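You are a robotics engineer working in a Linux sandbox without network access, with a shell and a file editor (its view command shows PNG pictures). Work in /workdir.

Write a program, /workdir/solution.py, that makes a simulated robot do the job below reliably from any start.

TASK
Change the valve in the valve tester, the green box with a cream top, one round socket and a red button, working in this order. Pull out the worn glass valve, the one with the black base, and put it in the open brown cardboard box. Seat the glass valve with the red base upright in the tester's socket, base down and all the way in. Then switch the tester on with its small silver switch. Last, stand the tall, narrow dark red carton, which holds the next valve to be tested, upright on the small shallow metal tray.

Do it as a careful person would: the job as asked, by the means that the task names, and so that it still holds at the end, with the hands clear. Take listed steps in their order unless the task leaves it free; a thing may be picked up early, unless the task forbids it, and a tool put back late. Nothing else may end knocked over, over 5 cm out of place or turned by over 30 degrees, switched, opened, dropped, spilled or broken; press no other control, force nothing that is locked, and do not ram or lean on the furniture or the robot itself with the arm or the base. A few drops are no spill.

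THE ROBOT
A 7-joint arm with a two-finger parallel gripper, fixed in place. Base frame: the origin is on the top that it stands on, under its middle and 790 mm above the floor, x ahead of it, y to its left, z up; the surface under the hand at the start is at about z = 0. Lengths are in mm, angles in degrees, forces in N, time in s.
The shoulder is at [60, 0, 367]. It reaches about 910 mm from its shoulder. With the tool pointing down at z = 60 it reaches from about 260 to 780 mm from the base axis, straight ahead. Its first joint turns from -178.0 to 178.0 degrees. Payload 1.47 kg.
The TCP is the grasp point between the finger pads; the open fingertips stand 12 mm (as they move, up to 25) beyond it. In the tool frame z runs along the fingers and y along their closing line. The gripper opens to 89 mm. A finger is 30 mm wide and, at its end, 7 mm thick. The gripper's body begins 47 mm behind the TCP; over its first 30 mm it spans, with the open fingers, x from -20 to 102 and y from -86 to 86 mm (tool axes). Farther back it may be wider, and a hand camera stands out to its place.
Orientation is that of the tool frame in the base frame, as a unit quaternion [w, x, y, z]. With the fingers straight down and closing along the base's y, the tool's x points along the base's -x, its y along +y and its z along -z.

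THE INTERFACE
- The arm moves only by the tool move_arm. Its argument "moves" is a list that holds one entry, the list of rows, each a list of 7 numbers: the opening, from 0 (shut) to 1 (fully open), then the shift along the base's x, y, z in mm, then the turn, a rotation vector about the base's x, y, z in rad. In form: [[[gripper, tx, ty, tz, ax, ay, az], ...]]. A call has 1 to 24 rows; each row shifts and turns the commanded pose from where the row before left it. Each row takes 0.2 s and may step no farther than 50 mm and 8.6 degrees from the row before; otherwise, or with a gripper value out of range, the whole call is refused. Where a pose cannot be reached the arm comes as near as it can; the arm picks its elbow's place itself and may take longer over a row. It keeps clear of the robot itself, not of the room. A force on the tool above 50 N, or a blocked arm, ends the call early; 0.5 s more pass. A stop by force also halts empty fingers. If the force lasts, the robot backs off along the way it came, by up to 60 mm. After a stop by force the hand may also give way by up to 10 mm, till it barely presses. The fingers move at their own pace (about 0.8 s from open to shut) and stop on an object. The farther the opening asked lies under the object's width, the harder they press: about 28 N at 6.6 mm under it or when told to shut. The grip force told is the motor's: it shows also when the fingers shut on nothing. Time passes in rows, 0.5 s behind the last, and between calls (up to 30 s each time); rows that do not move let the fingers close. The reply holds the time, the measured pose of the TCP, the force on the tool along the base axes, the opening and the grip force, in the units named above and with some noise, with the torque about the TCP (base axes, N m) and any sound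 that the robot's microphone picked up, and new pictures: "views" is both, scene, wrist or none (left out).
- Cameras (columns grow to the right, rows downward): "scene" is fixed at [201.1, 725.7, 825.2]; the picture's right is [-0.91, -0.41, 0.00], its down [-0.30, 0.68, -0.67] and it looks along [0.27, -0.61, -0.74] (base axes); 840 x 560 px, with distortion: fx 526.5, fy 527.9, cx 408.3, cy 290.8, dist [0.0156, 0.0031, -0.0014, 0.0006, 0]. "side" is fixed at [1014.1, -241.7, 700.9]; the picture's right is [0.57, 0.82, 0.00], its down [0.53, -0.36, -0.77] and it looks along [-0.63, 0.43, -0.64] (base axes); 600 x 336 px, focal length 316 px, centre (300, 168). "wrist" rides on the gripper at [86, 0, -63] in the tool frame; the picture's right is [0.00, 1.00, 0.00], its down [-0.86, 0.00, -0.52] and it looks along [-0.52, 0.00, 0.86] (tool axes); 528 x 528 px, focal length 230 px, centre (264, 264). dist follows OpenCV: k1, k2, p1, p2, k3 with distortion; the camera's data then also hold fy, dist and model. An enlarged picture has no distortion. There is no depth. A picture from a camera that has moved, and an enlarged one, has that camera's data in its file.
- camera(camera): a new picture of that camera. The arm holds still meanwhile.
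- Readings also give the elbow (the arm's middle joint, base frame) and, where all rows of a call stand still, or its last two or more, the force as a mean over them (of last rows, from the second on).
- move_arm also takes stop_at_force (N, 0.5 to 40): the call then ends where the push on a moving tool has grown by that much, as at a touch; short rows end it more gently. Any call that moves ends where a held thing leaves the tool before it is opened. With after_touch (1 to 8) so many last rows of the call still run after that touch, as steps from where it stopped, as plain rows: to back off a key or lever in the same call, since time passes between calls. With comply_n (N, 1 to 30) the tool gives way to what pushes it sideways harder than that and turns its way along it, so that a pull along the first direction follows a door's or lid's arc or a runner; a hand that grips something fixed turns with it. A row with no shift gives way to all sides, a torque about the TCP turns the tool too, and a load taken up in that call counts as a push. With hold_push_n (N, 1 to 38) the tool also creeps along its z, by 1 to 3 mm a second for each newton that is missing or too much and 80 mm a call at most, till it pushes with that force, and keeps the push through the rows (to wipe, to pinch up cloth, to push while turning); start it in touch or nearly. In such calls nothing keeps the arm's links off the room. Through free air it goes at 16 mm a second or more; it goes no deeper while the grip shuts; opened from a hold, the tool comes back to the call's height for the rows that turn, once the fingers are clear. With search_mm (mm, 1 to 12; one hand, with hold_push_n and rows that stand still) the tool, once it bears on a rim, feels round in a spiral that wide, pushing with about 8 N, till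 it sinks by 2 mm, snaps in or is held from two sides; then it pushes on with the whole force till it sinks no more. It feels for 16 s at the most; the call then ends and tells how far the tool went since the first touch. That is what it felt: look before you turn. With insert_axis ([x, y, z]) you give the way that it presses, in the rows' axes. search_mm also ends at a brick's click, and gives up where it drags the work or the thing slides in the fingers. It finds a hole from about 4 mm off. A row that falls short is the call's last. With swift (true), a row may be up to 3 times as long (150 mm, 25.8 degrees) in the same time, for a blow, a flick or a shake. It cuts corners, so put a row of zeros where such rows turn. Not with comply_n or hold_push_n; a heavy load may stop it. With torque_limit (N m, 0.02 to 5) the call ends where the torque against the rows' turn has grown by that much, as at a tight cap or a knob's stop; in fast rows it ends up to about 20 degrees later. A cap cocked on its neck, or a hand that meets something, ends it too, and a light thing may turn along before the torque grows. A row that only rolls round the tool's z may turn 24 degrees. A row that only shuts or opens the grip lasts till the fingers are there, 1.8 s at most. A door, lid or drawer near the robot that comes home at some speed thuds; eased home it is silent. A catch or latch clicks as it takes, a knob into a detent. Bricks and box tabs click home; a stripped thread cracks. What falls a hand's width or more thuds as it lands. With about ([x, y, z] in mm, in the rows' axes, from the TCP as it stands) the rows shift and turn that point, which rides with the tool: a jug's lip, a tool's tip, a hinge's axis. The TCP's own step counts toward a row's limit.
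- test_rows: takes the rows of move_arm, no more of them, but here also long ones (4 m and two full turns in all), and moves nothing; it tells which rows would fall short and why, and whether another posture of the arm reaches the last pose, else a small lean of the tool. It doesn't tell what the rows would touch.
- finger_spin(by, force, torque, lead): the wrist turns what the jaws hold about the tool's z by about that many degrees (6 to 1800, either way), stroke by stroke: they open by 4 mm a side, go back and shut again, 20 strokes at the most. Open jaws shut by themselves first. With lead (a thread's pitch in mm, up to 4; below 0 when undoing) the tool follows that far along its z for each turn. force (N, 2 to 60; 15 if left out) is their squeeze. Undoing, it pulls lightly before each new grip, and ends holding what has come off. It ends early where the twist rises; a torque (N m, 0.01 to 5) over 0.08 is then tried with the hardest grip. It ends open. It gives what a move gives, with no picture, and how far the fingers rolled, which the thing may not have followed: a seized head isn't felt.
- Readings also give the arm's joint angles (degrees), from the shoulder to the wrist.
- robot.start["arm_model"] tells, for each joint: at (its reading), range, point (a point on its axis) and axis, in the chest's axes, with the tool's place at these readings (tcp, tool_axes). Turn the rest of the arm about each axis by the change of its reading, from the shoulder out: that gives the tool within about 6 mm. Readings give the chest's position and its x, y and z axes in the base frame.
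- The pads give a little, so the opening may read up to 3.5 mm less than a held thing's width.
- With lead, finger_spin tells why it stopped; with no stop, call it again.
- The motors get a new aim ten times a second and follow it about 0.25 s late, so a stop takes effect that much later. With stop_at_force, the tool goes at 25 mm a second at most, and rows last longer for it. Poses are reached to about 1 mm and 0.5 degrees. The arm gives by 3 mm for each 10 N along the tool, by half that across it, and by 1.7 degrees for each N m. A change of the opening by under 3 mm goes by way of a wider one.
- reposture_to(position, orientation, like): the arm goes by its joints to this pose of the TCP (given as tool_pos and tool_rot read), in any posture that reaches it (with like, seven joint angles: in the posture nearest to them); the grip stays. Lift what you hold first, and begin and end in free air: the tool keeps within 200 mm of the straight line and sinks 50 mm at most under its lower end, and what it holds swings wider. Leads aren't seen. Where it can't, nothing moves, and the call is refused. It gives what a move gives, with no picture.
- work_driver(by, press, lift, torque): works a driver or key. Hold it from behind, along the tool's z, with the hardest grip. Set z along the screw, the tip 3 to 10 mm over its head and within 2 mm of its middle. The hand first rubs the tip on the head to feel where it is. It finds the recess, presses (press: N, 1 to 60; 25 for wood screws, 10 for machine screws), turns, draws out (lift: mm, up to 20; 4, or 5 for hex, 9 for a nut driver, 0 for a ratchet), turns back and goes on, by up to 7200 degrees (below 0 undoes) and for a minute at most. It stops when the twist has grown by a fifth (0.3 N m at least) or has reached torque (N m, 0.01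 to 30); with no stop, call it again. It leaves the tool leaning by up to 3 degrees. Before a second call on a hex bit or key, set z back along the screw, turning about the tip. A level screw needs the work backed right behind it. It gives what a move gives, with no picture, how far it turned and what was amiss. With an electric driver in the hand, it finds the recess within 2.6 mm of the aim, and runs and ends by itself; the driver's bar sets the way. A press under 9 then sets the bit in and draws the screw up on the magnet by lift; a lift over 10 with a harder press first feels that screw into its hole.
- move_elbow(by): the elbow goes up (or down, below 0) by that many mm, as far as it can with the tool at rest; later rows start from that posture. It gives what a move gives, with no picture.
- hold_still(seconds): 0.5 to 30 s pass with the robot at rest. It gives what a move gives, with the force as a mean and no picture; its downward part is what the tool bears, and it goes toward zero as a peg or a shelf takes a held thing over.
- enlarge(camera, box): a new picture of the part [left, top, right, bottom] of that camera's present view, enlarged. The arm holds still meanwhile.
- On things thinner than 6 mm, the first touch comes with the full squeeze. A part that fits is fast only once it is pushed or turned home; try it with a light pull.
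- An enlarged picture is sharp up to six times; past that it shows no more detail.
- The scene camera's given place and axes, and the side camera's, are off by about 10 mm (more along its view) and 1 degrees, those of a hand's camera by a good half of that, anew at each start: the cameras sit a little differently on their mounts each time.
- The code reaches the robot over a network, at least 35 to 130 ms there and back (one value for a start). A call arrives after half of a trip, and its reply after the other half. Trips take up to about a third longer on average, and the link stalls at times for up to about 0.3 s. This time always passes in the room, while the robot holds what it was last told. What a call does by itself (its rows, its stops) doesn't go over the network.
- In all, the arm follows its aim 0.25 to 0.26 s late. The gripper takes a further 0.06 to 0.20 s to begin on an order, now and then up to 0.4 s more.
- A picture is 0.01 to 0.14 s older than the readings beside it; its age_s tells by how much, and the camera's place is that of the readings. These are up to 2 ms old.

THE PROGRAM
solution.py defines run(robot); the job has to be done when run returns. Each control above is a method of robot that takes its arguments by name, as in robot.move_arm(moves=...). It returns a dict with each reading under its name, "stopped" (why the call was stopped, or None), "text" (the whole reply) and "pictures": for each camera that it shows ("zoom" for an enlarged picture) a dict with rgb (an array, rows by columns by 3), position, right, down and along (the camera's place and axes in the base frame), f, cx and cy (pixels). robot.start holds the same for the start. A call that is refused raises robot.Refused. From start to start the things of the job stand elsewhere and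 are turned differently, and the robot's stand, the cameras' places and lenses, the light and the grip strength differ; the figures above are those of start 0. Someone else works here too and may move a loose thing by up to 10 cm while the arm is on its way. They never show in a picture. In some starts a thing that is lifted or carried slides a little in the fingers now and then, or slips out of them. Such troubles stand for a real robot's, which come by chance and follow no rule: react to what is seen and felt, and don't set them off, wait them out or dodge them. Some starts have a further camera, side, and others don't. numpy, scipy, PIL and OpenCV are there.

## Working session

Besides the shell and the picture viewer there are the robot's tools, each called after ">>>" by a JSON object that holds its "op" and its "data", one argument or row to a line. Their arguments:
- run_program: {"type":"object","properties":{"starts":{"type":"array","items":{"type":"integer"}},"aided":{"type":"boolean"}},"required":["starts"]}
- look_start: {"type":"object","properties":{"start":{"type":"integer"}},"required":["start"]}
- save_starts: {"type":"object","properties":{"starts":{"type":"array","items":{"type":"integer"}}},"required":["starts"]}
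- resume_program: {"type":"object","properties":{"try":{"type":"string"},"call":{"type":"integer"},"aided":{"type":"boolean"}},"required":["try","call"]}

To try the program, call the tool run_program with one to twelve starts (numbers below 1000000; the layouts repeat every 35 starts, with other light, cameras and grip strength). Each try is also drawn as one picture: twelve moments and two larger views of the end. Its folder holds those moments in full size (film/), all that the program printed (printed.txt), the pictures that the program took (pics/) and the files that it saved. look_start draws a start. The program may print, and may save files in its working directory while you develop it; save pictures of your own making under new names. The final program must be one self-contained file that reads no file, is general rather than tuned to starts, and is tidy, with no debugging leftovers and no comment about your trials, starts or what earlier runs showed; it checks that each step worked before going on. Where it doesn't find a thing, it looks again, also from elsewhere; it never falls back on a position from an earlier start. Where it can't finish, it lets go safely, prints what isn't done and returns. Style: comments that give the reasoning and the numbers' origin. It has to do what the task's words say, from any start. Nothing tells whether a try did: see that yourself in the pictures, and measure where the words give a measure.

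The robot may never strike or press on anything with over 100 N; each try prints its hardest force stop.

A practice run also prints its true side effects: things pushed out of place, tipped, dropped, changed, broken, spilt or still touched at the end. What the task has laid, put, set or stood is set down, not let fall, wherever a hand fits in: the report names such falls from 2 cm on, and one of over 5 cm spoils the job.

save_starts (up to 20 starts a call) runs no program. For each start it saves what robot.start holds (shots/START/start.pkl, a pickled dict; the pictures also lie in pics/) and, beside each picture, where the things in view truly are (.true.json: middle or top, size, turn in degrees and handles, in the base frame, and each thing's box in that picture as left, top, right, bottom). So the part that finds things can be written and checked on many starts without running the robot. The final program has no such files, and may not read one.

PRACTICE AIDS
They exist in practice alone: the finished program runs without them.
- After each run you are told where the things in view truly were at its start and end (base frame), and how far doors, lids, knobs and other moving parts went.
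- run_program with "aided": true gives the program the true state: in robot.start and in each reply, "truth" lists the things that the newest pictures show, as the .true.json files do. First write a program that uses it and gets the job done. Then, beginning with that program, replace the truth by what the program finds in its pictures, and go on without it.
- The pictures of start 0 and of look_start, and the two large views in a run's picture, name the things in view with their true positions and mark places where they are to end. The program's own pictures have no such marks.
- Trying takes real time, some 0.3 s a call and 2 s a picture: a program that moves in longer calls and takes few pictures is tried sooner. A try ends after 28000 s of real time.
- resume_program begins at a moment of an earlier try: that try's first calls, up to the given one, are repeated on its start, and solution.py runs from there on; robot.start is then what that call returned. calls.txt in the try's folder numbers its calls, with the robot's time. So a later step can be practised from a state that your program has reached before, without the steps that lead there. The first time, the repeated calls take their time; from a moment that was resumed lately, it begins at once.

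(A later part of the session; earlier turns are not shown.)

>>> {"op": "run_program", "data": {
  "starts": [35,36,39,40,50,51,52,53,54,74,85,86],
  "aided": true
}}

```text
start 35: the program ran to its end; ended at 230 s after 120 calls; force stops 0; side effects: none; picture: runs/012_start35/film.png
truly, at the start (base frame, mm): power valve middle [732.0, -53.0, 105.0], turned -45.0 degrees; mailing carton middle [406.0, 449.0, 50.0], turned -66.0 degrees; power valve middle [515.0, 223.0, 41.0], turned -153.0 degrees; valve tester socket top [732.0, -53.0, 63.0], turned -135.0 degrees; valve tester power switch middle [753.0, 68.0, 72.0], turned to -0.0 degrees (shut 0.0, open 50.0); boxed power valve middle [625.0, 99.0, 48.0], turned 45.0 degrees; parts tray middle [691.0, 161.0, 7.0], turned -42.0 degrees; metronome pendulum catch middle [446.0, 148.0, 202.0], turned to -0.0 degrees (shut 0.0, open 70.0); metronome pendulum middle [441.0, 153.0, 131.0], turned to 0.0 degrees (shut -28.0, open 28.0)
truly, at the end (base frame, mm): power valve middle [411.0, 444.0, 47.0], turned 51.0 degrees; mailing carton middle [406.0, 449.0, 50.0], turned -66.0 degrees; power valve middle [731.0, -53.0, 105.0], turned 46.0 degrees; valve tester socket top [732.0, -53.0, 63.0], turned -135.0 degrees; valve tester power switch middle [760.0, 60.0, 72.0], turned to 50.0 degrees (shut 0.0, open 50.0); boxed power valve middle [691.0, 160.0, 50.0], turned 44.0 degrees; parts tray middle [691.0, 161.0, 7.0], turned -42.0 degrees; battery meter test button middle [724.0, 229.0, 29.0], slid to -0.0 (shut 0.0, open 2.0); valve tester test button middle [714.0, 35.0, 63.0], slid to -0.0 (shut 0.0, open 2.0); battery meter middle [764.0, 226.0, 22.0], turned -135.0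 degrees; radio microphone pack middle [651.0, 290.0, 28.0], turned -135.0 degrees; valve tester middle [735.0, -14.0, 39.0], turned -135.0 degrees; radio microphone pack middle [700.0, 339.0, 28.0], turned -135.0 degrees; metronome pendulum catch middle [446.0, 148.0, 202.0], turned to -0.0 degrees (shut 0.0, open 70.0); metronome middle [471.0, 123.0, 105.0], turned -135.0 degrees; metronome pendulum middle [441.0, 153.0, 131.0], turned to 0.0 degrees (shut -28.0, open 28.0)
truly, parts that move: valve tester power switch turns from 0 (shut) to 50 (open) degrees: -0 at the start, -0 to 50 on the way, 50 at the end; metronome pendulum catch turns from 0 (shut) to 70 (open) degrees: -0 at the start, -0 to -0 on the way, -0 at the end; metronome pendulum turns from -28 (shut) to 28 (open) degrees: 0 at the start, 0 to 0 on the way, 0 at the end; metronome winding key turns from 0 (shut) to 360 (open) degrees: -0 at the start, -0 to -0 on the way, -0 at the end; soldering station power switch turns from 0 (shut) to 50 (open) degrees: -0 at the start, -0 to -0 on the way, -0 at the end; soldering station heat knob turns from 0 (shut) to 270 (open) degrees: 0 at the start, 0 to 0 on the way, 0 at the end; valve tester test button slides from 0 (shut) to 2 (open) mm: -0 at the start, -0 to -0 on the way, -0 at the end; spring vice sprung jaw slides from 0 (shut) to 16 (open) mm: 0.5 at the start, 0.5 to 0.5 on the way, 0.5 at the end
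All steps are done.

start 36: the program ran to its end; ended at 219 s after 120 calls; force stops 0; side effects: none; picture: runs/012_start36/film.png
truly, at the start (base frame, mm): power valve middle [732.0, -53.0, 105.0], turned -45.0 degrees; mailing carton middle [430.0, 479.0, 50.0], turned -64.0 degrees; power valve middle [322.0, 342.0, 41.0], turned 58.0 degrees; valve tester socket top [732.0, -53.0, 63.0], turned -135.0 degrees; valve tester power switch middle [753.0, 68.0, 72.0], turned to -0.0 degrees (shut 0.0, open 50.0); boxed power valve middle [593.0, 222.0, 48.0], turned -59.0 degrees; parts tray middle [691.0, 161.0, 7.0], turned -42.0 degrees; fume extractor fan wheel middle [432.0, -346.0, 115.0], turned to 0.0 degrees (shut 0.0, open 360.0); soldering station heat knob middle [527.0, -209.0, 62.0], turned to 0.0 degrees (shut 0.0, open 270.0); soldering station power switch middle [577.0, -155.0, 64.0], turned to -0.0 degrees (shut 0.0, open 50.0); fume extractor middle [431.0, -346.0, 101.0], turned -135.0 degrees; soldering station middle [566.0, -212.0, 48.0], turned -135.0 degrees; fume extractor power switch middle [423.0, -274.0, 17.0], turned to -0.0 degrees (shut 0.0, open 50.0); solder wire dispenser middle [371.0, -102.0, 31.0], turned -135.0 degrees; jack plug with its wire hooked on middle [235.0, -128.0, 88.0], turned -135.0 degrees; soldering iron middle [412.0, 13.0, 43.0], turned -135.0 degrees
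truly, at the end (base frame, mm): power valve middle [435.0, 479.0, 47.0], turned 43.0 degrees; mailing carton middle [430.0, 479.0, 50.0], turned -64.0 degrees; power valve middle [733.0, -52.0, 105.0], turned -12.0 degrees; valve tester socket top [732.0, -53.0, 63.0], turned -135.0 degrees; valve tester power switch middle [760.0, 60.0, 72.0], turned to 50.0 degrees (shut 0.0, open 50.0); boxed power valve middle [691.0, 161.0, 50.0], turned -46.0 degrees; parts tray middle [691.0, 161.0, 7.0], turned -42.0 degrees; battery meter test button middle [724.0, 229.0, 29.0], slid to -0.0 (shut 0.0, open 2.0); valve tester test button middle [714.0, 36.0, 63.0], slid to -0.0 (shut 0.0, open 2.0); battery meter middle [764.0, 227.0, 22.0], turned -135.0 degrees; radio microphone pack middle [650.0, 290.0, 28.0], turned -135.0 degrees; valve tester middle [735.0, -14.0, 39.0], turned -135.0 degrees; radio microphone pack middle [700.0, 340.0, 28.0], turned -135.0 degrees; metronome pendulum catch middle [446.0, 148.0, 202.0], turned to -0.0 degrees (shut 0.0, open 70.0); metronome middle [471.0, 123.0, 105.0], turned -135.0 degrees; metronome pendulum middle [440.0, 154.0, 131.0], turned to 0.0 degrees (shut -28.0, open 28.0)
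truly, parts that move: valve tester power switch turns from 0 (shut) to 50 (open) degrees: -0 at the start, -0 to 50 on the way, 50 at the end; fume extractor fan wheel turns from 0 (shut) to 360 (open) degrees: 0 at the start, 0 to 0 on the way, 0 at the end; soldering station heat knob turns from 0 (shut) to 270 (open) degrees: 0 at the start, 0 to 0 on the way, 0 at the end; soldering station power switch turns from 0 (shut) to 50 (open) degrees: -0 at the start, -0 to -0 on the way, -0 at the end; fume extractor power switch turns from 0 (shut) to 50 (open) degrees: -0 at the start, -0 to -0 on the way, -0 at the end; metronome pendulum catch turns from 0 (shut) to 70 (open) degrees: -0 at the start, -0 to -0 on the way, -0 at the end; metronome pendulum turns from -28 (shut) to 28 (open) degrees: 0 at the start, 0 to 0 on the way, 0 at the end; metronome winding key turns from 0 (shut) to 360 (open) degrees: -0 at the start, -0 to -0 on the way, -0 at the end
All steps are done.

start 39: the program ran to its end; ended at 242 s after 124 calls; force stops 0; side effects: none; picture: runs/012_start39/film.png
truly, at the start (base frame, mm): power valve middle [734.0, -90.0, 101.0], turned -99.0 degrees; mailing carton middle [603.0, 615.0, 50.0], turned 41.0 degrees; power valve middle [578.0, 74.0, 41.0], turned 134.0 degrees; valve tester socket top [697.0, -88.0, 63.0], turned -135.0 degrees; valve tester power switch middle [717.0, 32.0, 72.0], turned to -0.0 degrees (shut 0.0, open 50.0); boxed power valve middle [411.0, 328.0, 48.0], turned 43.0 degrees; parts tray middle [655.0, 125.0, 7.0], turned -42.0 degrees; fume extractor fan wheel middle [396.0, -382.0, 115.0], turned to 0.0 degrees (shut 0.0, open 360.0); soldering station heat knob middle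 [492.0, -244.0, 62.0], turned to 0.0 degrees (shut 0.0, open 270.0); fume extractor middle [396.0, -382.0, 101.0], turned -135.0 degrees; soldering station power switch middle [541.0, -190.0, 64.0], turned to -0.0 degrees (shut 0.0, open 50.0); jack plug with its wire hooked on middle [200.0, -163.0, 88.0], turned -135.0 degrees; fume extractor power switch middle [388.0, -310.0, 17.0], turned to -0.0 degrees (shut 0.0, open 50.0); solder wire dispenser middle [336.0, -138.0, 31.0], turned -135.0 degrees; soldering station middle [530.0, -247.0, 48.0], turned -135.0 degrees; spring vice sprung jaw middle [183.0, -171.0, 77.0], slid to 0.5 (shut 0.0, open 16.0)
truly, at the end (base frame, mm): power valve middle [572.0, 591.0, 47.0], turned -56.0 degrees; mailing carton middle [603.0, 615.0, 50.0], turned 41.0 degrees; power valve middle [697.0, -89.0, 105.0], turned 81.0 degrees; valve tester socket top [697.0, -88.0, 63.0], turned -135.0 degrees; valve tester power switch middle [725.0, 25.0, 72.0], turned to 50.0 degrees (shut 0.0, open 50.0); boxed power valve middle [656.0, 125.0, 50.0], turned 52.0 degrees; parts tray middle [655.0, 125.0, 7.0], turned -42.0 degrees; battery meter test button middle [689.0, 194.0, 29.0], slid to -0.0 (shut 0.0, open 2.0); valve tester test button middle [679.0, 0.0, 63.0], slid to -0.0 (shut 0.0, open 2.0); battery meter middle [728.0, 191.0, 22.0], turned -135.0 degrees; radio microphone pack middle [615.0, 255.0, 28.0], turned -135.0 degrees; valve tester middle [700.0, -49.0, 39.0], turned -135.0 degrees; radio microphone pack middle [665.0, 304.0, 28.0], turned -135.0 degrees; metronome pendulum catch middle [410.0, 113.0, 202.0], turned to -0.0 degrees (shut 0.0, open 70.0); metronome middle [436.0, 88.0, 105.0], turned -135.0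 degrees; metronome pendulum middle [405.0, 118.0, 131.0], turned to 0.0 degrees (shut -28.0, open 28.0)
truly, parts that move: valve tester power switch turns from 0 (shut) to 50 (open) degrees: -0 at the start, -0 to 50 on the way, 50 at the end; fume extractor fan wheel turns from 0 (shut) to 360 (open) degrees: 0 at the start, 0 to 0 on the way, 0 at the end; soldering station heat knob turns from 0 (shut) to 270 (open) degrees: 0 at the start, 0 to 0 on the way, 0 at the end; soldering station power switch turns from 0 (shut) to 50 (open) degrees: -0 at the start, -0 to -0 on the way, -0 at the end; fume extractor power switch turns from 0 (shut) to 50 (open) degrees: -0 at the start, -0 to -0 on the way, -0 at the end; spring vice sprung jaw slides from 0 (shut) to 16 (open) mm: 0.5 at the start, 0.5 to 0.5 on the way, 0.5 at the end; metronome pendulum catch turns from 0 (shut) to 70 (open) degrees: -0 at the start, -0 to -0 on the way, -0 at the end; metronome pendulum turns from -28 (shut) to 28 (open) degrees: 0 at the start, 0 to 0 on the way, 0 at the end
Trying again: the valve with the black base has shifted
All steps are done.

start 40: the program did not end by itself; ended at 62 s after 32 calls; force stops 0; side effects: none; picture: runs/012_start40/film.png
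truly, at the start (base frame, mm): power valve middle [732.0, -53.0, 105.0], turned -45.0 degrees; mailing carton middle [456.0, 472.0, 50.0], turned 14.0 degrees; power valve middle [517.0, 205.0, 41.0], turned 63.0 degrees; valve tester socket top [732.0, -53.0, 63.0], turned -135.0 degrees; valve tester power switch middle [753.0, 68.0, 72.0], turned to -0.0 degrees (shut 0.0, open 50.0); boxed power valve middle [589.0, 18.0, 48.0], turned 9.0 degrees; parts tray middle [691.0, 161.0, 7.0], turned -42.0 degrees; metronome pendulum catch middle [446.0, 148.0, 202.0], turned to -0.0 degrees (shut 0.0, open 70.0); metronome pendulum middle [440.0, 154.0, 131.0], turned to 0.0 degrees (shut -28.0, open 28.0); soldering iron middle [412.0, 13.0, 43.0], turned -135.0 degrees; soldering station power switch middle [577.0, -155.0, 64.0], turned to -0.0 degrees (shut 0.0, open 50.0); metronome winding key middle [424.0, 71.0, 40.0], turned to -0.0 degrees (shut 0.0, open 360.0); metronome middle [471.0, 123.0, 105.0], turned -135.0 degrees; soldering station heat knob middle [527.0, -209.0, 62.0], turned to 0.0 degrees (shut 0.0, open 270.0); solder wire dispenser middle [371.0, -102.0, 31.0], turned -135.0 degrees; soldering iron cord middle [581.0, -77.0, 11.0]
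truly, at the end (base frame, mm): power valve middle [732.0, -53.0, 105.0], turned -45.0 degrees; mailing carton middle [456.0, 472.0, 50.0], turned 14.0 degrees; power valve middle [517.0, 205.0, 41.0], turned 63.0 degrees; valve tester socket top [732.0, -53.0, 63.0], turned -135.0 degrees; valve tester power switch middle [753.0, 68.0, 72.0], turned to -0.0 degrees (shut 0.0, open 50.0); boxed power valve middle [589.0, 18.0, 48.0], turned 9.0 degrees; parts tray middle [691.0, 161.0, 7.0], turned -42.0 degrees; valve tester test button middle [714.0, 36.0, 63.0], slid to -0.0 (shut 0.0, open 2.0); valve tester middle [735.0, -14.0, 39.0], turned -135.0 degrees; valve tester cord middle [831.0, -100.0, 9.0]; soldering iron cord middle [581.0, -77.0, 11.0]; soldering station power switch middle [577.0, -155.0, 64.0], turned to -0.0 degrees (shut 0.0, open 50.0); pack charger middle [898.0, 121.0, 24.0], turned -135.0 degrees; battery meter test button middle [724.0, 229.0, 29.0], slid to -0.0 (shut 0.0, open 2.0); battery meter middle [764.0, 227.0, 22.0], turned -135.0 degrees; pack charger power switch middle [907.0, 182.0, 42.0], turned to -0.0 degrees (shut 0.0, open 50.0)
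truly, parts that move: valve tester power switch turns from 0 (shut) to 50 (open) degrees: -0 at the start, -0 to -0 on the way, -0 at the end; metronome pendulum catch turns from 0 (shut) to 70 (open) degrees: -0 at the start, -0 to -0 on the way, -0 at the end; metronome pendulum turns from -28 (shut) to 28 (open) degrees: 0 at the start, 0 to 0 on the way, 0 at the end; soldering station power switch turns from 0 (shut) to 50 (open) degrees: -0 at the start, -0 to -0 on the way, -0 at the end; metronome winding key turns from 0 (shut) to 360 (open) degrees: -0 at the start, -0 to -0 on the way, -0 at the end; soldering station heat knob turns from 0 (shut) to 270 (open) degrees: 0 at the start, 0 to 0 on the way, 0 at the end; valve tester test button slides from 0 (shut) to 2 (open) mm: -0 at the start, -0 to -0 on the way, -0 at the end; battery meter test button slides from 0 (shut) to 2 (open) mm: -0 at the start, -0 to -0 on the way, -0 at the end

start 50: the program did not end by itself; ended at 62 s after 32 calls; force stops 0; side effects: none; picture: runs/012_start50/film.png
truly, at the start (base frame, mm): power valve middle [732.0, -53.0, 105.0], turned -45.0 degrees; mailing carton middle [357.0, 368.0, 50.0], turned 102.0 degrees; power valve middle [615.0, 43.0, 41.0], turned -85.0 degrees; valve tester socket top [732.0, -53.0, 63.0], turned -135.0 degrees; valve tester power switch middle [753.0, 68.0, 72.0], turned to -0.0 degrees (shut 0.0, open 50.0); boxed power valve middle [584.0, 268.0, 48.0], turned -52.0 degrees; parts tray middle [691.0, 161.0, 7.0], turned -42.0 degrees; metronome pendulum catch middle [446.0, 148.0, 202.0], turned to -0.0 degrees (shut 0.0, open 70.0); metronome pendulum middle [440.0, 154.0, 131.0], turned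 to 0.0 degrees (shut -28.0, open 28.0); metronome middle [471.0, 123.0, 105.0], turned -135.0 degrees; metronome winding key middle [424.0, 71.0, 40.0], turned to -0.0 degrees (shut 0.0, open 360.0); soldering iron middle [412.0, 13.0, 43.0], turned -135.0 degrees; radio microphone pack middle [597.0, 343.0, 28.0], turned -135.0 degrees; radio microphone pack middle [650.0, 290.0, 28.0], turned -135.0 degrees; valve tester test button middle [714.0, 36.0, 63.0], slid to -0.0 (shut 0.0, open 2.0); battery meter test button middle [724.0, 229.0, 29.0], slid to -0.0 (shut 0.0, open 2.0)
truly, at the end (base frame, mm): power valve middle [732.0, -53.0, 105.0], turned -45.0 degrees; mailing carton middle [357.0, 368.0, 50.0], turned 102.0 degrees; power valve middle [615.0, 43.0, 41.0], turned -85.0 degrees; valve tester socket top [732.0, -53.0, 63.0], turned -135.0 degrees; valve tester power switch middle [753.0, 68.0, 72.0], turned to -0.0 degrees (shut 0.0, open 50.0); boxed power valve middle [584.0, 268.0, 48.0], turned -52.0 degrees; parts tray middle [691.0, 161.0, 7.0], turned -42.0 degrees; valve tester test button middle [714.0, 36.0, 63.0], slid to -0.0 (shut 0.0, open 2.0); valve tester middle [735.0, -14.0, 39.0], turned -135.0 degrees; battery meter test button middle [724.0, 229.0, 29.0], slid to -0.0 (shut 0.0, open 2.0); battery meter middle [764.0, 227.0, 22.0], turned -135.0 degrees; pack charger middle [898.0, 121.0, 24.0], turned -135.0 degrees; valve tester cord middle [831.0, -100.0, 9.0]; soldering iron cord middle [581.0, -77.0, 11.0]; pack charger power switch middle [907.0, 182.0, 42.0], turned to -0.0 degrees (shut 0.0, open 50.0); soldering station power switch middle [577.0, -155.0, 64.0], turned to -0.0 degrees (shut 0.0, open 50.0)
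truly, parts that move: valve tester power switch turns from 0 (shut) to 50 (open) degrees: -0 at the start, -0 to -0 on the way, -0 at the end; metronome pendulum catch turns from 0 (shut) to 70 (open) degrees: -0 at the start, -0 to -0 on the way, -0 at the end; metronome pendulum turns from -28 (shut) to 28 (open) degrees: 0 at the start, 0 to 0 on the way, 0 at the end; metronome winding key turns from 0 (shut) to 360 (open) degrees: -0 at the start, -0 to -0 on the way, -0 at the end; valve tester test button slides from 0 (shut) to 2 (open) mm: -0 at the start, -0 to -0 on the way, -0 at the end; battery meter test button slides from 0 (shut) to 2 (open) mm: -0 at the start, -0 to -0 on the way, -0 at the end; soldering station power switch turns from 0 (shut) to 50 (open) degrees: -0 at the start, -0 to -0 on the way, -0 at the end; soldering station heat knob turns from 0 (shut) to 270 (open) degrees: 0 at the start, 0 to 0 on the way, 0 at the end

start 51: the program ran to its end; ended at 290 s after 154 calls; force stops 0; side effects: none; picture: runs/012_start51/film.png
truly, at the start (base frame, mm): power valve middle [697.0, -88.0, 105.0], turned -45.0 degrees; mailing carton middle [361.0, 321.0, 50.0], turned -125.0 degrees; power valve middle [532.0, 42.0, 41.0], turned 18.0 degrees; valve tester socket top [697.0, -88.0, 63.0], turned -135.0 degrees; valve tester power switch middle [717.0, 32.0, 72.0], turned to -0.0 degrees (shut 0.0, open 50.0); boxed power valve middle [532.0, 137.0, 48.0], turned -51.0 degrees; parts tray middle [628.0, 102.0, 7.0], turned 122.0 degrees; metronome pendulum catch middle [410.0, 113.0, 202.0], turned to -0.0 degrees (shut 0.0, open 70.0); metronome pendulum middle [405.0, 118.0, 131.0], turned to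 0.0 degrees (shut -28.0, open 28.0); radio microphone pack middle [562.0, 308.0, 28.0], turned -135.0 degrees; metronome middle [436.0, 88.0, 105.0], turned -135.0 degrees
truly, at the end (base frame, mm): power valve middle [361.0, 315.0, 47.0], turned -2.0 degrees; mailing carton middle [361.0, 321.0, 50.0], turned -125.0 degrees; power valve middle [698.0, -88.0, 105.0], turned -122.0 degrees; valve tester socket top [697.0, -88.0, 63.0], turned -135.0 degrees; valve tester power switch middle [725.0, 25.0, 72.0], turned to 50.0 degrees (shut 0.0, open 50.0); boxed power valve middle [628.0, 103.0, 50.0], turned -60.0 degrees; parts tray middle [628.0, 102.0, 7.0], turned 122.0 degrees; valve tester test button middle [679.0, 0.0, 63.0], slid to -0.0 (shut 0.0, open 2.0); battery meter test button middle [689.0, 194.0, 29.0], slid to -0.0 (shut 0.0, open 2.0); battery meter middle [728.0, 191.0, 22.0], turned -135.0 degrees; metronome pendulum catch middle [410.0, 113.0, 202.0], turned to -0.0 degrees (shut 0.0, open 70.0); radio microphone pack middle [615.0, 255.0, 28.0], turned -135.0 degrees; valve tester middle [700.0, -49.0, 39.0], turned -135.0 degrees; metronome middle [436.0, 88.0, 105.0], turned -135.0 degrees; metronome pendulum middle [405.0, 118.0, 131.0], turned to 0.0 degrees (shut -28.0, open 28.0); radio microphone pack middle [665.0, 304.0, 28.0], turned -135.0 degrees
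truly, parts that move: valve tester power switch turns from 0 (shut) to 50 (open) degrees: -0 at the start, -0 to 50 on the way, 50 at the end; metronome pendulum catch turns from 0 (shut) to 70 (open) degrees: -0 at the start, -0 to -0 on the way, -0 at the end; metronome pendulum turns from -28 (shut) to 28 (open) degrees: 0 at the start, 0 to 0 on the way, 0 at the end; metronome winding key turns from 0 (shut) to 360 (open) degrees: -0 at the start, -0 to -0 on the way, -0 at the end; soldering station power switch turns from 0 (shut) to 50 (open) degrees: -0 at the start, -0 to -0 on the way, -0 at the end; soldering station heat knob turns from 0 (shut) to 270 (open) degrees: 0 at the start, 0 to 0 on the way, 0 at the end; valve tester test button slides from 0 (shut) to 2 (open) mm: -0 at the start, -0 to -0 on the way, -0 at the end; battery meter test button slides from 0 (shut) to 2 (open) mm: -0 at the start, -0 to -0 on the way, -0 at the end
Trying again: the dark red carton slipped out of the fingers
All steps are done.

start 52: the program ran to its end; ended at 168 s after 72 calls; force stops 0; side effects: none; picture: runs/012_start52/film.png
truly, at the start (base frame, mm): power valve middle [732.0, -13.0, 101.0], turned -39.0 degrees; mailing carton middle [461.0, 409.0, 50.0], turned 40.0 degrees; power valve middle [372.0, 195.0, 41.0], turned -34.0 degrees; valve tester socket top [732.0, -53.0, 63.0], turned -135.0 degrees; valve tester power switch middle [753.0, 68.0, 72.0], turned to -0.0 degrees (shut 0.0, open 50.0); boxed power valve middle [631.0, 61.0, 48.0], turned -36.0 degrees; parts tray middle [691.0, 161.0, 7.0], turned -42.0 degrees; metronome pendulum catch middle [446.0, 148.0, 202.0], turned to -0.0 degrees (shut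 0.0, open 70.0); metronome pendulum middle [440.0, 154.0, 131.0], turned to 0.0 degrees (shut -28.0, open 28.0); metronome middle [471.0, 123.0, 105.0], turned -135.0 degrees; metronome winding key middle [424.0, 71.0, 40.0], turned to -0.0 degrees (shut 0.0, open 360.0); radio microphone pack middle [597.0, 343.0, 28.0], turned -135.0 degrees; soldering iron middle [412.0, 13.0, 43.0], turned -135.0 degrees; radio microphone pack middle [650.0, 290.0, 28.0], turned -135.0 degrees
truly, at the end (base frame, mm): power valve middle [732.0, -13.0, 101.0], turned -39.0 degrees; mailing carton middle [461.0, 409.0, 50.0], turned 40.0 degrees; power valve middle [372.0, 195.0, 41.0], turned -34.0 degrees; valve tester socket top [732.0, -53.0, 63.0], turned -135.0 degrees; valve tester power switch middle [753.0, 68.0, 72.0], turned to -0.0 degrees (shut 0.0, open 50.0); boxed power valve middle [631.0, 61.0, 48.0], turned -36.0 degrees; parts tray middle [691.0, 161.0, 7.0], turned -42.0 degrees; valve tester test button middle [714.0, 36.0, 63.0], slid to -0.0 (shut 0.0, open 2.0); valve tester middle [735.0, -14.0, 39.0], turned -135.0 degrees; valve tester cord middle [831.0, -100.0, 9.0]; soldering iron cord middle [581.0, -77.0, 11.0]; soldering station power switch middle [577.0, -155.0, 64.0], turned to -0.0 degrees (shut 0.0, open 50.0); pack charger middle [898.0, 121.0, 24.0], turned -135.0 degrees; battery meter test button middle [724.0, 229.0, 29.0], slid to -0.0 (shut 0.0, open 2.0); battery meter middle [764.0, 227.0, 22.0], turned -135.0 degrees; soldering station middle [566.0, -212.0, 48.0], turned -135.0 degrees
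truly, parts that move: valve tester power switch turns from 0 (shut) to 50 (open) degrees: -0 at the start, -0 to -0 on the way, -0 at the end; metronome pendulum catch turns from 0 (shut) to 70 (open) degrees: -0 at the start, -0 to -0 on the way, -0 at the end; metronome pendulum turns from -28 (shut) to 28 (open) degrees: 0 at the start, 0 to 0 on the way, 0 at the end; metronome winding key turns from 0 (shut) to 360 (open) degrees: -0 at the start, -0 to -0 on the way, -0 at the end; soldering station power switch turns from 0 (shut) to 50 (open) degrees: -0 at the start, -0 to -0 on the way, -0 at the end; soldering station heat knob turns from 0 (shut) to 270 (open) degrees: 0 at the start, 0 to 0 on the way, 0 at the end; valve tester test button slides from 0 (shut) to 2 (open) mm: -0 at the start, -0 to -0 on the way, -0 at the end; battery meter test button slides from 0 (shut) to 2 (open) mm: -0 at the start, -0 to -0 on the way, -0 at the end
Trying again: the valve with the black base has shifted
Trying again: the valve with the black base has shifted
Trying again: the valve with the black base has shifted
Trying again: the valve with the black base has shifted
Trying again: the valve with the black base has shifted
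Trying again: the valve with the black base is no longer where it was
Trying again: the valve with the black base has shifted
Trying again: the valve with the black base is no longer where it was
Not done: putting the worn valve in the box; seating the new valve; switching the tester on; standing the carton on the tray

start 53: the program ran to its end; ended at 232 s after 113 calls; force stops 0; side effects: none; picture: runs/012_start53/film.png
truly, at the start (base frame, mm): power valve middle [732.0, -53.0, 105.0], turned -45.0 degrees; mailing carton middle [452.0, 504.0, 50.0], turned 87.0 degrees; power valve middle [527.0, 257.0, 41.0], turned -14.0 degrees; valve tester socket top [732.0, -53.0, 63.0], turned -135.0 degrees; valve tester power switch middle [753.0, 68.0, 72.0], turned to -0.0 degrees (shut 0.0, open 50.0); boxed power valve middle [604.0, 112.0, 48.0], turned 52.0 degrees; parts tray middle [691.0, 161.0, 7.0], turned -42.0 degrees; metronome pendulum catch middle [446.0, 148.0, 202.0], turned to -0.0 degrees (shut 0.0, open 70.0); metronome pendulum middle [440.0, 154.0, 131.0], turned to 0.0 degrees (shut -28.0, open 28.0); metronome middle [471.0, 123.0, 105.0], turned -135.0 degrees; soldering iron middle [412.0, 13.0, 43.0], turned -135.0 degrees; metronome winding key middle [424.0, 71.0, 40.0], turned to -0.0 degrees (shut 0.0, open 360.0); soldering station power switch middle [577.0, -155.0, 64.0], turned to -0.0 degrees (shut 0.0, open 50.0); valve tester test button middle [714.0, 36.0, 63.0], slid to -0.0 (shut 0.0, open 2.0); soldering iron cord middle [581.0, -77.0, 11.0]; soldering station heat knob middle [527.0, -209.0, 62.0], turned to 0.0 degrees (shut 0.0, open 270.0)
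truly, at the end (base frame, mm): power valve middle [453.0, 495.0, 47.0], turned 41.0 degrees; mailing carton middle [452.0, 504.0, 50.0], turned 87.0 degrees; power valve middle [733.0, -54.0, 105.0], turned -71.0 degrees; valve tester socket top [732.0, -53.0, 63.0], turned -135.0 degrees; valve tester power switch middle [760.0, 60.0, 72.0], turned to 50.0 degrees (shut 0.0, open 50.0); boxed power valve middle [691.0, 162.0, 50.0], turned 134.0 degrees; parts tray middle [691.0, 161.0, 7.0], turned -42.0 degrees; battery meter test button middle [724.0, 229.0, 29.0], slid to -0.0 (shut 0.0, open 2.0); valve tester test button middle [714.0, 36.0, 63.0], slid to -0.0 (shut 0.0, open 2.0); battery meter middle [764.0, 227.0, 22.0], turned -135.0 degrees; radio microphone pack middle [650.0, 290.0, 28.0], turned -135.0 degrees; valve tester middle [735.0, -14.0, 39.0], turned -135.0 degrees; radio microphone pack middle [700.0, 340.0, 28.0], turned -135.0 degrees; metronome pendulum catch middle [446.0, 148.0, 202.0], turned to -0.0 degrees (shut 0.0, open 70.0); metronome middle [471.0, 123.0, 105.0], turned -135.0 degrees; metronome pendulum middle [440.0, 154.0, 131.0], turned to 0.0 degrees (shut -28.0, open 28.0)
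truly, parts that move: valve tester power switch turns from 0 (shut) to 50 (open) degrees: -0 at the start, -0 to 50 on the way, 50 at the end; metronome pendulum catch turns from 0 (shut) to 70 (open) degrees: -0 at the start, -0 to -0 on the way, -0 at the end; metronome pendulum turns from -28 (shut) to 28 (open) degrees: 0 at the start, 0 to 0 on the way, 0 at the end; metronome winding key turns from 0 (shut) to 360 (open) degrees: -0 at the start, -0 to -0 on the way, -0 at the end; soldering station power switch turns from 0 (shut) to 50 (open) degrees: -0 at the start, -0 to -0 on the way, -0 at the end; valve tester test button slides from 0 (shut) to 2 (open) mm: -0 at the start, -0 to -0 on the way, -0 at the end; soldering station heat knob turns from 0 (shut) to 270 (open) degrees: 0 at the start, 0 to 0 on the way, 0 at the end; battery meter test button slides from 0 (shut) to 2 (open) mm: -0 at the start, -0 to -0 on the way, -0 at the end
All steps are done.

start 54: the program ran to its end; ended at 227 s after 117 calls; force stops 0; side effects: none; picture: runs/012_start54/film.png
truly, at the start (base frame, mm): power valve middle [769.0, -51.0, 101.0], turned 10.0 degrees; mailing carton middle [382.0, 464.0, 50.0], turned 49.0 degrees; power valve middle [621.0, 109.0, 41.0], turned -92.0 degrees; valve tester socket top [732.0, -53.0, 63.0], turned -135.0 degrees; valve tester power switch middle [753.0, 68.0, 72.0], turned to -0.0 degrees (shut 0.0, open 50.0); boxed power valve middle [444.0, 265.0, 48.0], turned -79.0 degrees; parts tray middle [691.0, 161.0, 7.0], turned -42.0 degrees; metronome pendulum catch middle [446.0, 148.0, 202.0], turned to -0.0 degrees (shut 0.0, open 70.0); metronome pendulum middle [440.0, 154.0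, 131.0], turned to 0.0 degrees (shut -28.0, open 28.0); metronome middle [471.0, 123.0, 105.0], turned -135.0 degrees; metronome winding key middle [424.0, 71.0, 40.0], turned to -0.0 degrees (shut 0.0, open 360.0)
truly, at the end (base frame, mm): power valve middle [368.0, 469.0, 47.0], turned 101.0 degrees; mailing carton middle [382.0, 464.0, 50.0], turned 49.0 degrees; power valve middle [734.0, -53.0, 105.0], turned -108.0 degrees; valve tester socket top [732.0, -53.0, 63.0], turned -135.0 degrees; valve tester power switch middle [760.0, 60.0, 72.0], turned to 50.0 degrees (shut 0.0, open 50.0); boxed power valve middle [691.0, 162.0, 50.0], turned -136.0 degrees; parts tray middle [691.0, 161.0, 7.0], turned -42.0 degrees; battery meter test button middle [724.0, 229.0, 29.0], slid to -0.0 (shut 0.0, open 2.0); valve tester test button middle [714.0, 36.0, 63.0], slid to -0.0 (shut 0.0, open 2.0); battery meter middle [764.0, 227.0, 22.0], turned -135.0 degrees; radio microphone pack middle [650.0, 290.0, 28.0], turned -135.0 degrees; valve tester middle [735.0, -14.0, 39.0], turned -135.0 degrees; radio microphone pack middle [700.0, 340.0, 28.0], turned -135.0 degrees; metronome pendulum catch middle [446.0, 148.0, 202.0], turned to -0.0 degrees (shut 0.0, open 70.0); metronome middle [471.0, 123.0, 105.0], turned -135.0 degrees; metronome pendulum middle [440.0, 154.0, 131.0], turned to 0.0 degrees (shut -28.0, open 28.0)
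truly, parts that move: valve tester power switch turns from 0 (shut) to 50 (open) degrees: -0 at the start, -0 to 50 on the way, 50 at the end; metronome pendulum catch turns from 0 (shut) to 70 (open) degrees: -0 at the start, -0 to -0 on the way, -0 at the end; metronome pendulum turns from -28 (shut) to 28 (open) degrees: 0 at the start, 0 to 0 on the way, 0 at the end; metronome winding key turns from 0 (shut) to 360 (open) degrees: -0 at the start, -0 to -0 on the way, -0 at the end; soldering station power switch turns from 0 (shut) to 50 (open) degrees: -0 at the start, -0 to -0 on the way, -0 at the end; soldering station heat knob turns from 0 (shut) to 270 (open) degrees: 0 at the start, 0 to 0 on the way, 0 at the end; valve tester test button slides from 0 (shut) to 2 (open) mm: -0 at the start, -0 to -0 on the way, -0 at the end; battery meter test button slides from 0 (shut) to 2 (open) mm: -0 at the start, -0 to -0 on the way, -0 at the end
Trying again: the valve with the black base has shifted
All steps are done.

start 74: the program ran to its end; ended at 238 s after 123 calls; force stops 0; side effects: none; picture: runs/012_start74/film.png
truly, at the start (base frame, mm): power valve middle [734.0, -90.0, 101.0], turned -99.0 degrees; mailing carton middle [603.0, 615.0, 50.0], turned 41.0 degrees; power valve middle [578.0, 74.0, 41.0], turned 134.0 degrees; valve tester socket top [697.0, -88.0, 63.0], turned -135.0 degrees; valve tester power switch middle [717.0, 32.0, 72.0], turned to -0.0 degrees (shut 0.0, open 50.0); boxed power valve middle [411.0, 328.0, 48.0], turned 43.0 degrees; parts tray middle [655.0, 125.0, 7.0], turned -42.0 degrees; metronome pendulum catch middle [410.0, 113.0, 202.0], turned to -0.0 degrees (shut 0.0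, open 70.0); metronome pendulum middle [405.0, 118.0, 131.0], turned to 0.0 degrees (shut -28.0, open 28.0); metronome middle [436.0, 88.0, 105.0], turned -135.0 degrees; radio microphone pack middle [562.0, 308.0, 28.0], turned -135.0 degrees; metronome winding key middle [389.0, 35.0, 40.0], turned to -0.0 degrees (shut 0.0, open 360.0)
truly, at the end (base frame, mm): power valve middle [572.0, 592.0, 47.0], turned -59.0 degrees; mailing carton middle [603.0, 615.0, 50.0], turned 41.0 degrees; power valve middle [698.0, -89.0, 105.0], turned 71.0 degrees; valve tester socket top [697.0, -88.0, 63.0], turned -135.0 degrees; valve tester power switch middle [725.0, 25.0, 72.0], turned to 50.0 degrees (shut 0.0, open 50.0); boxed power valve middle [655.0, 127.0, 50.0], turned 52.0 degrees; parts tray middle [655.0, 125.0, 7.0], turned -42.0 degrees; battery meter test button middle [689.0, 194.0, 29.0], slid to -0.0 (shut 0.0, open 2.0); valve tester test button middle [679.0, 0.0, 63.0], slid to -0.0 (shut 0.0, open 2.0); battery meter middle [728.0, 191.0, 22.0], turned -135.0 degrees; radio microphone pack middle [615.0, 255.0, 28.0], turned -135.0 degrees; valve tester middle [700.0, -49.0, 39.0], turned -135.0 degrees; radio microphone pack middle [665.0, 304.0, 28.0], turned -135.0 degrees; metronome pendulum catch middle [410.0, 113.0, 202.0], turned to -0.0 degrees (shut 0.0, open 70.0); metronome middle [436.0, 88.0, 105.0], turned -135.0 degrees; metronome pendulum middle [405.0, 118.0, 131.0], turned to 0.0 degrees (shut -28.0, open 28.0)
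truly, parts that move: valve tester power switch turns from 0 (shut) to 50 (open) degrees: -0 at the start, -0 to 50 on the way, 50 at the end; metronome pendulum catch turns from 0 (shut) to 70 (open) degrees: -0 at the start, -0 to -0 on the way, -0 at the end; metronome pendulum turns from -28 (shut) to 28 (open) degrees: 0 at the start, 0 to 0 on the way, 0 at the end; metronome winding key turns from 0 (shut) to 360 (open) degrees: -0 at the start, -0 to -0 on the way, -0 at the end; soldering station power switch turns from 0 (shut) to 50 (open) degrees: -0 at the start, -0 to -0 on the way, -0 at the end; soldering station heat knob turns from 0 (shut) to 270 (open) degrees: 0 at the start, 0 to 0 on the way, 0 at the end; valve tester test button slides from 0 (shut) to 2 (open) mm: -0 at the start, -0 to -0 on the way, -0 at the end; battery meter test button slides from 0 (shut) to 2 (open) mm: -0 at the start, -0 to -0 on the way, -0 at the end
Trying again: the valve with the black base has shifted
All steps are done.

start 85: the program ran to its end; ended at 226 s after 127 calls; force stops 0; side effects: none; picture: runs/012_start85/film.png
truly, at the start (base frame, mm): power valve middle [732.0, -53.0, 105.0], turned -45.0 degrees; mailing carton middle [357.0, 367.0, 50.0], turned 102.0 degrees; power valve middle [615.0, 42.0, 41.0], turned -85.0 degrees; valve tester socket top [732.0, -53.0, 63.0], turned -135.0 degrees; valve tester power switch middle [753.0, 68.0, 72.0], turned to -0.0 degrees (shut 0.0, open 50.0); boxed power valve middle [584.0, 267.0, 48.0], turned -52.0 degrees; parts tray middle [691.0, 161.0, 7.0], turned -42.0 degrees; metronome pendulum catch middle [446.0, 148.0, 202.0], turned to -0.0 degrees (shut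 0.0, open 70.0); metronome pendulum middle [441.0, 153.0, 131.0], turned to 0.0 degrees (shut -28.0, open 28.0); metronome middle [471.0, 123.0, 105.0], turned -135.0 degrees; metronome winding key middle [424.0, 70.0, 40.0], turned to -0.0 degrees (shut 0.0, open 360.0); soldering iron middle [412.0, 12.0, 43.0], turned -135.0 degrees; jack plug with its wire hooked on middle [235.0, -128.0, 88.0], turned -135.0 degrees; solder wire dispenser middle [371.0, -102.0, 31.0], turned -135.0 degrees; spring vice sprung jaw middle [218.0, -135.0, 77.0], slid to 0.5 (shut 0.0, open 16.0)
truly, at the end (base frame, mm): power valve middle [358.0, 358.0, 47.0], turned 44.0 degrees; mailing carton middle [357.0, 367.0, 50.0], turned 102.0 degrees; power valve middle [732.0, -54.0, 105.0], turned -44.0 degrees; valve tester socket top [732.0, -53.0, 63.0], turned -135.0 degrees; valve tester power switch middle [760.0, 60.0, 72.0], turned to 49.4 degrees (shut 0.0, open 50.0); boxed power valve middle [690.0, 160.0, 50.0], turned -46.0 degrees; parts tray middle [691.0, 161.0, 7.0], turned -42.0 degrees; battery meter test button middle [724.0, 229.0, 29.0], slid to -0.0 (shut 0.0, open 2.0); valve tester test button middle [714.0, 35.0, 63.0], slid to -0.0 (shut 0.0, open 2.0); battery meter middle [764.0, 226.0, 22.0], turned -135.0 degrees; radio microphone pack middle [651.0, 290.0, 28.0], turned -135.0 degrees; valve tester middle [735.0, -14.0, 39.0], turned -135.0 degrees; radio microphone pack middle [700.0, 339.0, 28.0], turned -135.0 degrees; metronome pendulum catch middle [446.0, 148.0, 202.0], turned to -0.0 degrees (shut 0.0, open 70.0); metronome middle [471.0, 123.0, 105.0], turned -135.0 degrees; metronome pendulum middle [441.0, 153.0, 131.0], turned to 0.0 degrees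 (shut -28.0, open 28.0)
truly, parts that move: valve tester power switch turns from 0 (shut) to 50 (open) degrees: -0 at the start, -0 to 50 on the way, 49.4 at the end; metronome pendulum catch turns from 0 (shut) to 70 (open) degrees: -0 at the start, -0 to -0 on the way, -0 at the end; metronome pendulum turns from -28 (shut) to 28 (open) degrees: 0 at the start, 0 to 0 on the way, 0 at the end; metronome winding key turns from 0 (shut) to 360 (open) degrees: -0 at the start, -0 to -0 on the way, -0 at the end; spring vice sprung jaw slides from 0 (shut) to 16 (open) mm: 0.5 at the start, 0.5 to 0.5 on the way, 0.5 at the end; soldering station power switch turns from 0 (shut) to 50 (open) degrees: -0 at the start, -0 to -0 on the way, -0 at the end; soldering station heat knob turns from 0 (shut) to 270 (open) degrees: 0 at the start, 0 to 0 on the way, 0 at the end; valve tester test button slides from 0 (shut) to 2 (open) mm: -0 at the start, -0 to -0 on the way, -0 at the end
All steps are done.

start 86: the program ran to its end; ended at 225 s after 117 calls; force stops 0; side effects: none; picture: runs/012_start86/film.png
truly, at the start (base frame, mm): power valve middle [697.0, -88.0, 105.0], turned -45.0 degrees; mailing carton middle [361.0, 321.0, 50.0], turned -125.0 degrees; power valve middle [532.0, 42.0, 41.0], turned 18.0 degrees; valve tester socket top [697.0, -88.0, 63.0], turned -135.0 degrees; valve tester power switch middle [717.0, 32.0, 72.0], turned to -0.0 degrees (shut 0.0, open 50.0); boxed power valve middle [532.0, 137.0, 48.0], turned -51.0 degrees; parts tray middle [628.0, 102.0, 7.0], turned 122.0 degrees; metronome pendulum catch middle [410.0, 113.0, 202.0], turned to -0.0 degrees (shut 0.0, open 70.0); metronome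 pendulum middle [405.0, 118.0, 131.0], turned to 0.0 degrees (shut -28.0, open 28.0); radio microphone pack middle [562.0, 308.0, 28.0], turned -135.0 degrees; metronome middle [436.0, 88.0, 105.0], turned -135.0 degrees; radio microphone pack middle [612.0, 357.0, 28.0], turned -135.0 degrees
truly, at the end (base frame, mm): power valve middle [362.0, 317.0, 47.0], turned -2.0 degrees; mailing carton middle [361.0, 321.0, 50.0], turned -125.0 degrees; power valve middle [698.0, -87.0, 105.0], turned -81.0 degrees; valve tester socket top [697.0, -88.0, 63.0], turned -135.0 degrees; valve tester power switch middle [725.0, 25.0, 72.0], turned to 50.0 degrees (shut 0.0, open 50.0); boxed power valve middle [628.0, 103.0, 50.0], turned -60.0 degrees; parts tray middle [628.0, 102.0, 7.0], turned 122.0 degrees; valve tester test button middle [679.0, 0.0, 63.0], slid to -0.0 (shut 0.0, open 2.0); battery meter test button middle [689.0, 194.0, 29.0], slid to -0.0 (shut 0.0, open 2.0); battery meter middle [728.0, 191.0, 22.0], turned -135.0 degrees; radio microphone pack middle [615.0, 255.0, 28.0], turned -135.0 degrees; metronome pendulum catch middle [410.0, 113.0, 202.0], turned to -0.0 degrees (shut 0.0, open 70.0); valve tester middle [700.0, -49.0, 39.0], turned -135.0 degrees; metronome middle [436.0, 88.0, 105.0], turned -135.0 degrees; metronome pendulum middle [405.0, 118.0, 131.0], turned to 0.0 degrees (shut -28.0, open 28.0); radio microphone pack middle [665.0, 304.0, 28.0], turned -135.0 degrees
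truly, parts that move: valve tester power switch turns from 0 (shut) to 50 (open) degrees: -0 at the start, -0 to 50 on the way, 50 at the end; metronome pendulum catch turns from 0 (shut) to 70 (open) degrees: -0 at the start, -0 to -0 on the way, -0 at the end; metronome pendulum turns from -28 (shut) to 28 (open) degrees: 0 at the start, 0 to 0 on the way, 0 at the end; metronome winding key turns from 0 (shut) to 360 (open) degrees: -0 at the start, -0 to -0 on the way, -0 at the end; soldering station power switch turns from 0 (shut) to 50 (open) degrees: -0 at the start, -0 to -0 on the way, -0 at the end; soldering station heat knob turns from 0 (shut) to 270 (open) degrees: 0 at the start, 0 to 0 on the way, 0 at the end; valve tester test button slides from 0 (shut) to 2 (open) mm: -0 at the start, -0 to -0 on the way, -0 at the end; battery meter test button slides from 0 (shut) to 2 (open) mm: -0 at the start, -0 to -0 on the way, -0 at the end
All steps are done.
```

```bash
cd /workdir; ls -la runs/012_start40 runs/012_start50; tail -n 5 runs/012_start40/printed.txt runs/012_start50/printed.txt; tail -n 3 runs/012_start40/calls.txt; free -m; cat /sys/fs/cgroup/memory.max /sys/fs/cgroup/memory.peak /sys/fs/cgroup/memory.events 2>/dev/null; grep -h "^real" runs/012_*/trace.txt | tr '\n' ';'; echo; grep -v "^      fit" runs/012_start51/trace.txt | cut -c1-200 | sed -n '/switch_on/,$p'
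```

```text
runs/012_start40:
total 1436
drwxr-xr-x  4 agent agent    4096 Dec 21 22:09 .
drwxr-xr-x 40 agent agent    4096 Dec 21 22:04 ..
-rw-r--r--  1 agent agent     598 Jan  1  1970 calls.txt
drwxr-xr-x  2 agent agent    4096 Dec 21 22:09 film
-rw-r--r--  1 agent agent 1371418 Jan  1  1970 film.png
drwxr-xr-x  2 agent agent    4096 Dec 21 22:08 pics
-rw-r--r--  1 agent agent       0 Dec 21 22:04 printed.txt
-rw-r--r--  1 agent agent   74688 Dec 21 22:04 solution.py

runs/012_start50:
total 1324
drwxr-xr-x  4 agent agent    4096 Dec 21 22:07 .
drwxr-xr-x 40 agent agent    4096 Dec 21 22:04 ..
-rw-r--r--  1 agent agent     597 Jan  1  1970 calls.txt
drwxr-xr-x  2 agent agent    4096 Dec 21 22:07 film
-rw-r--r--  1 agent agent 1254401 Jan  1  1970 film.png
drwxr-xr-x  2 agent agent    4096 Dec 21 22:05 pics
-rw-r--r--  1 agent agent       0 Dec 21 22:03 printed.txt
-rw-r--r--  1 agent agent   74688 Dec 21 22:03 solution.py
==> runs/012_start40/printed.txt <==

==> runs/012_start50/printed.txt <==
30 58.2 s move_arm
31 61.0 s move_arm
32 61.9 s move_arm
               total        used        free      shared  buff/cache   available
Mem:            3987         343        3510          13         353        3644
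Swap:              0           0           0
real 567 clock 230;real 561 clock 218;real 634 clock 242;real 706 clock 290;real 458 clock 168;real 570 clock 232;real 587 clock 227;real 667 clock 238;real 576 clock 226;real 543 clock 225;
[90-100 t204 c0.2] switch_on(0) -> True 
[101-100 t204 c0.2] plan_take(Carton[532.5 136.7   0. ] y39 t0, Tray[627.  102.8   0. ] y123 t0) -> (2.41, [532.5 136.7  67.   38.7   0. ]) 
[102-102 t207 c0.1] confirm(Carton) -> [-0.1 -0.   0. ] 
[107-107 t215 c0.1] confirm(Carton) -> [-0.5 -0.2  0. ] 
[101-112 t222 c0.2] take(Carton, [532.5 136.7  67.   38.7   0. ]) -> None 
    STOP 113 stopped in row 2: the held thing left the tool; the commanded pose is now the measured one [536.4, 133.1, 140.8] [0.5, -2.2, 1.1] 0.2
[113-113 t223 c0.1] put(Tray[627.  102.8   0. ] y123 t0) -> ! 
PRINT Trying again: the dark red carton slipped out of the fingers
[114-116 t228 c0.0] back_off() -> None 
[127-126 t242 c1.0] recognise(Carton, Plan) -> Carton[531.3 138.6   0. ] y39 t0 err[ 0.3 -0.4 -0.5] tt0 
[127-126 t242 c0.2] plan_take(Carton[531.3 138.6   0. ] y39 t0, Tray[627.  102.8   0. ] y123 t0) -> (2.40, [531.3 138.6  67.   38.8   0. ]) 
[128-128 t252 c0.1] confirm(Carton) -> [ 0.1 -0.1  0. ] 
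[133-133 t260 c0.1] confirm(Carton) -> [-0.5 -0.1  0. ] 
[127-139 t268 c0.3] take(Carton, [531.3 138.6  67.   38.8   0. ]) -> None 
[141-141 t270 c0.1] confirm(Tray) -> [ 0.2 -0.5  0. ] 
      grip first 0.89 best 0.89 Carton[624.8 104.1  95.7] y30 t0 err[-0.3  0.1  0.2] tt0
[142-142 t271 c2.0] check_grip() -> None Carton[624.7 104.1  95.7] y30 t0 err[-0.3  0.1  0.2] tt0
    STOP 148 stopped in row 3: the force on the tool changed by as much as was asked; the commanded pos [627.3, 102.7, 69.2] [-0.4, -0.2, -0.2] 38.1
[144-149 t284 c0.0] lower([627.2 102.3  69.4  30.2   0. ], Tray[627.2 102.3   0. ] y122 t0) -> True [ 0.1  0.4 -0.2] gap 32
[152-152 t288 c0.1] confirm(Carton) -> [0.3 0.5 0. ] 
[140-152 t288 c2.4] put(Tray[627.  102.8   0. ] y123 t0) -> None 
[153-154 t290 c0.0] back_off() -> None 
PRINT All steps are done.
real 706 clock 290
```

```bash
cd /workdir; for s in 52 39 54 74; do grep "WornValve" runs/012_start$s/trace.txt | grep -v "take(" | cut -c1-150 | head -24; echo; done
```

```text
[33-32 t59 c0.8] recognise(WornValve, Plan) -> WornValve[736.8 -10.   60. ] y0 t0 err[ 4.8  3.  -0.5] tt0 
      fit 0.65 WornValve[731.8 -12.8  60. ] y-25 t0 err[-0.2  0.2 -0.5] tt0
[34-35 t94 c0.2] confirm(WornValve) -> ! 
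      fit 0.44 WornValve[732.  -14.9  60. ] y17 t0 err[ 0.  -1.9 -0.5] tt0
[38-39 t103 c0.2] confirm(WornValve) -> ! 
      fit 0.54 WornValve[732.9 -14.6  60. ] y58 t0 err[ 0.9 -1.6 -0.5] tt0
[42-43 t109 c0.1] confirm(WornValve) -> ! 
      fit 0.63 WornValve[731.5 -13.   60. ] y38 t0 err[-0.5  0.  -0.5] tt0
[46-47 t118 c0.2] confirm(WornValve) -> ! 
      fit 0.43 WornValve[731.7 -16.2  60. ] y0 t0 err[-0.3 -3.2 -0.5] tt0
[50-51 t127 c0.2] confirm(WornValve) -> ! 
      fit 0.27 WornValve[733.2 -12.2  60. ] y44 t0 err[ 1.2  0.8 -0.5] tt0
[54-55 t134 c0.2] confirm(WornValve) -> ! 
[66-65 t148 c0.7] recognise(WornValve, Plan) -> WornValve[733.6 -12.1  60. ] y0 t0 err[ 1.6  0.9 -0.5] tt0 
      fit 0.53 WornValve[732.7 -15.1  60. ] y22 t0 err[ 0.7 -2.1 -0.5] tt0
[67-68 t161 c0.2] confirm(WornValve) -> ! 
      fit 0.38 WornValve[731.9 -12.7  60. ] y-19 t0 err[-0.1  0.3 -0.5] tt0
[71-72 t168 c0.2] confirm(WornValve) -> ! 

[33-32 t62 c0.6] recognise(WornValve, Plan) -> WornValve[732.3 -92.7  60. ] y0 t0 err[-1.7 -2.7 -0.5] tt0 
      fit 0.47 WornValve[730.1 -91.   60. ] y-24 t0 err[-3.9 -1.  -0.5] tt0
[34-35 t95 c0.2] confirm(WornValve) -> ! 
      fit 0.45 WornValve[730.5 -91.   60. ] y-17 t0 err[-3.5 -1.  -0.5] tt0
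[38-39 t107 c0.1] confirm(WornValve) -> [ 0.4 -0.   0. ] 

[33-32 t66 c0.8] recognise(WornValve, Plan) -> WornValve[765.6 -50.   60. ] y0 t0 err[-3.4  1.  -0.5] tt0 
      fit 0.48 WornValve[764.8 -52.5  60. ] y25 t0 err[-4.2 -1.5 -0.5] tt0
[34-35 t100 c0.2] confirm(WornValve) -> ! 
      fit 0.46 WornValve[765.9 -51.2  60. ] y33 t0 err[-3.1 -0.2 -0.5] tt0
[38-39 t104 c0.1] confirm(WornValve) -> [1.1 1.3 0. ] 

[33-32 t64 c0.7] recognise(WornValve, Plan) -> WornValve[732.6 -89.2  60. ] y0 t0 err[-1.4  0.8 -0.5] tt0 
      fit 0.51 WornValve[730.4 -90.   60. ] y29 t0 err[-3.6  0.  -0.5] tt0
[34-35 t97 c0.1] confirm(WornValve) -> ! 
      fit 0.44 WornValve[729.5 -92.4  60. ] y29 t0 err[-4.5 -2.4 -0.5] tt0
[38-39 t108 c0.1] confirm(WornValve) -> [-1.  -2.4  0. ] 
```

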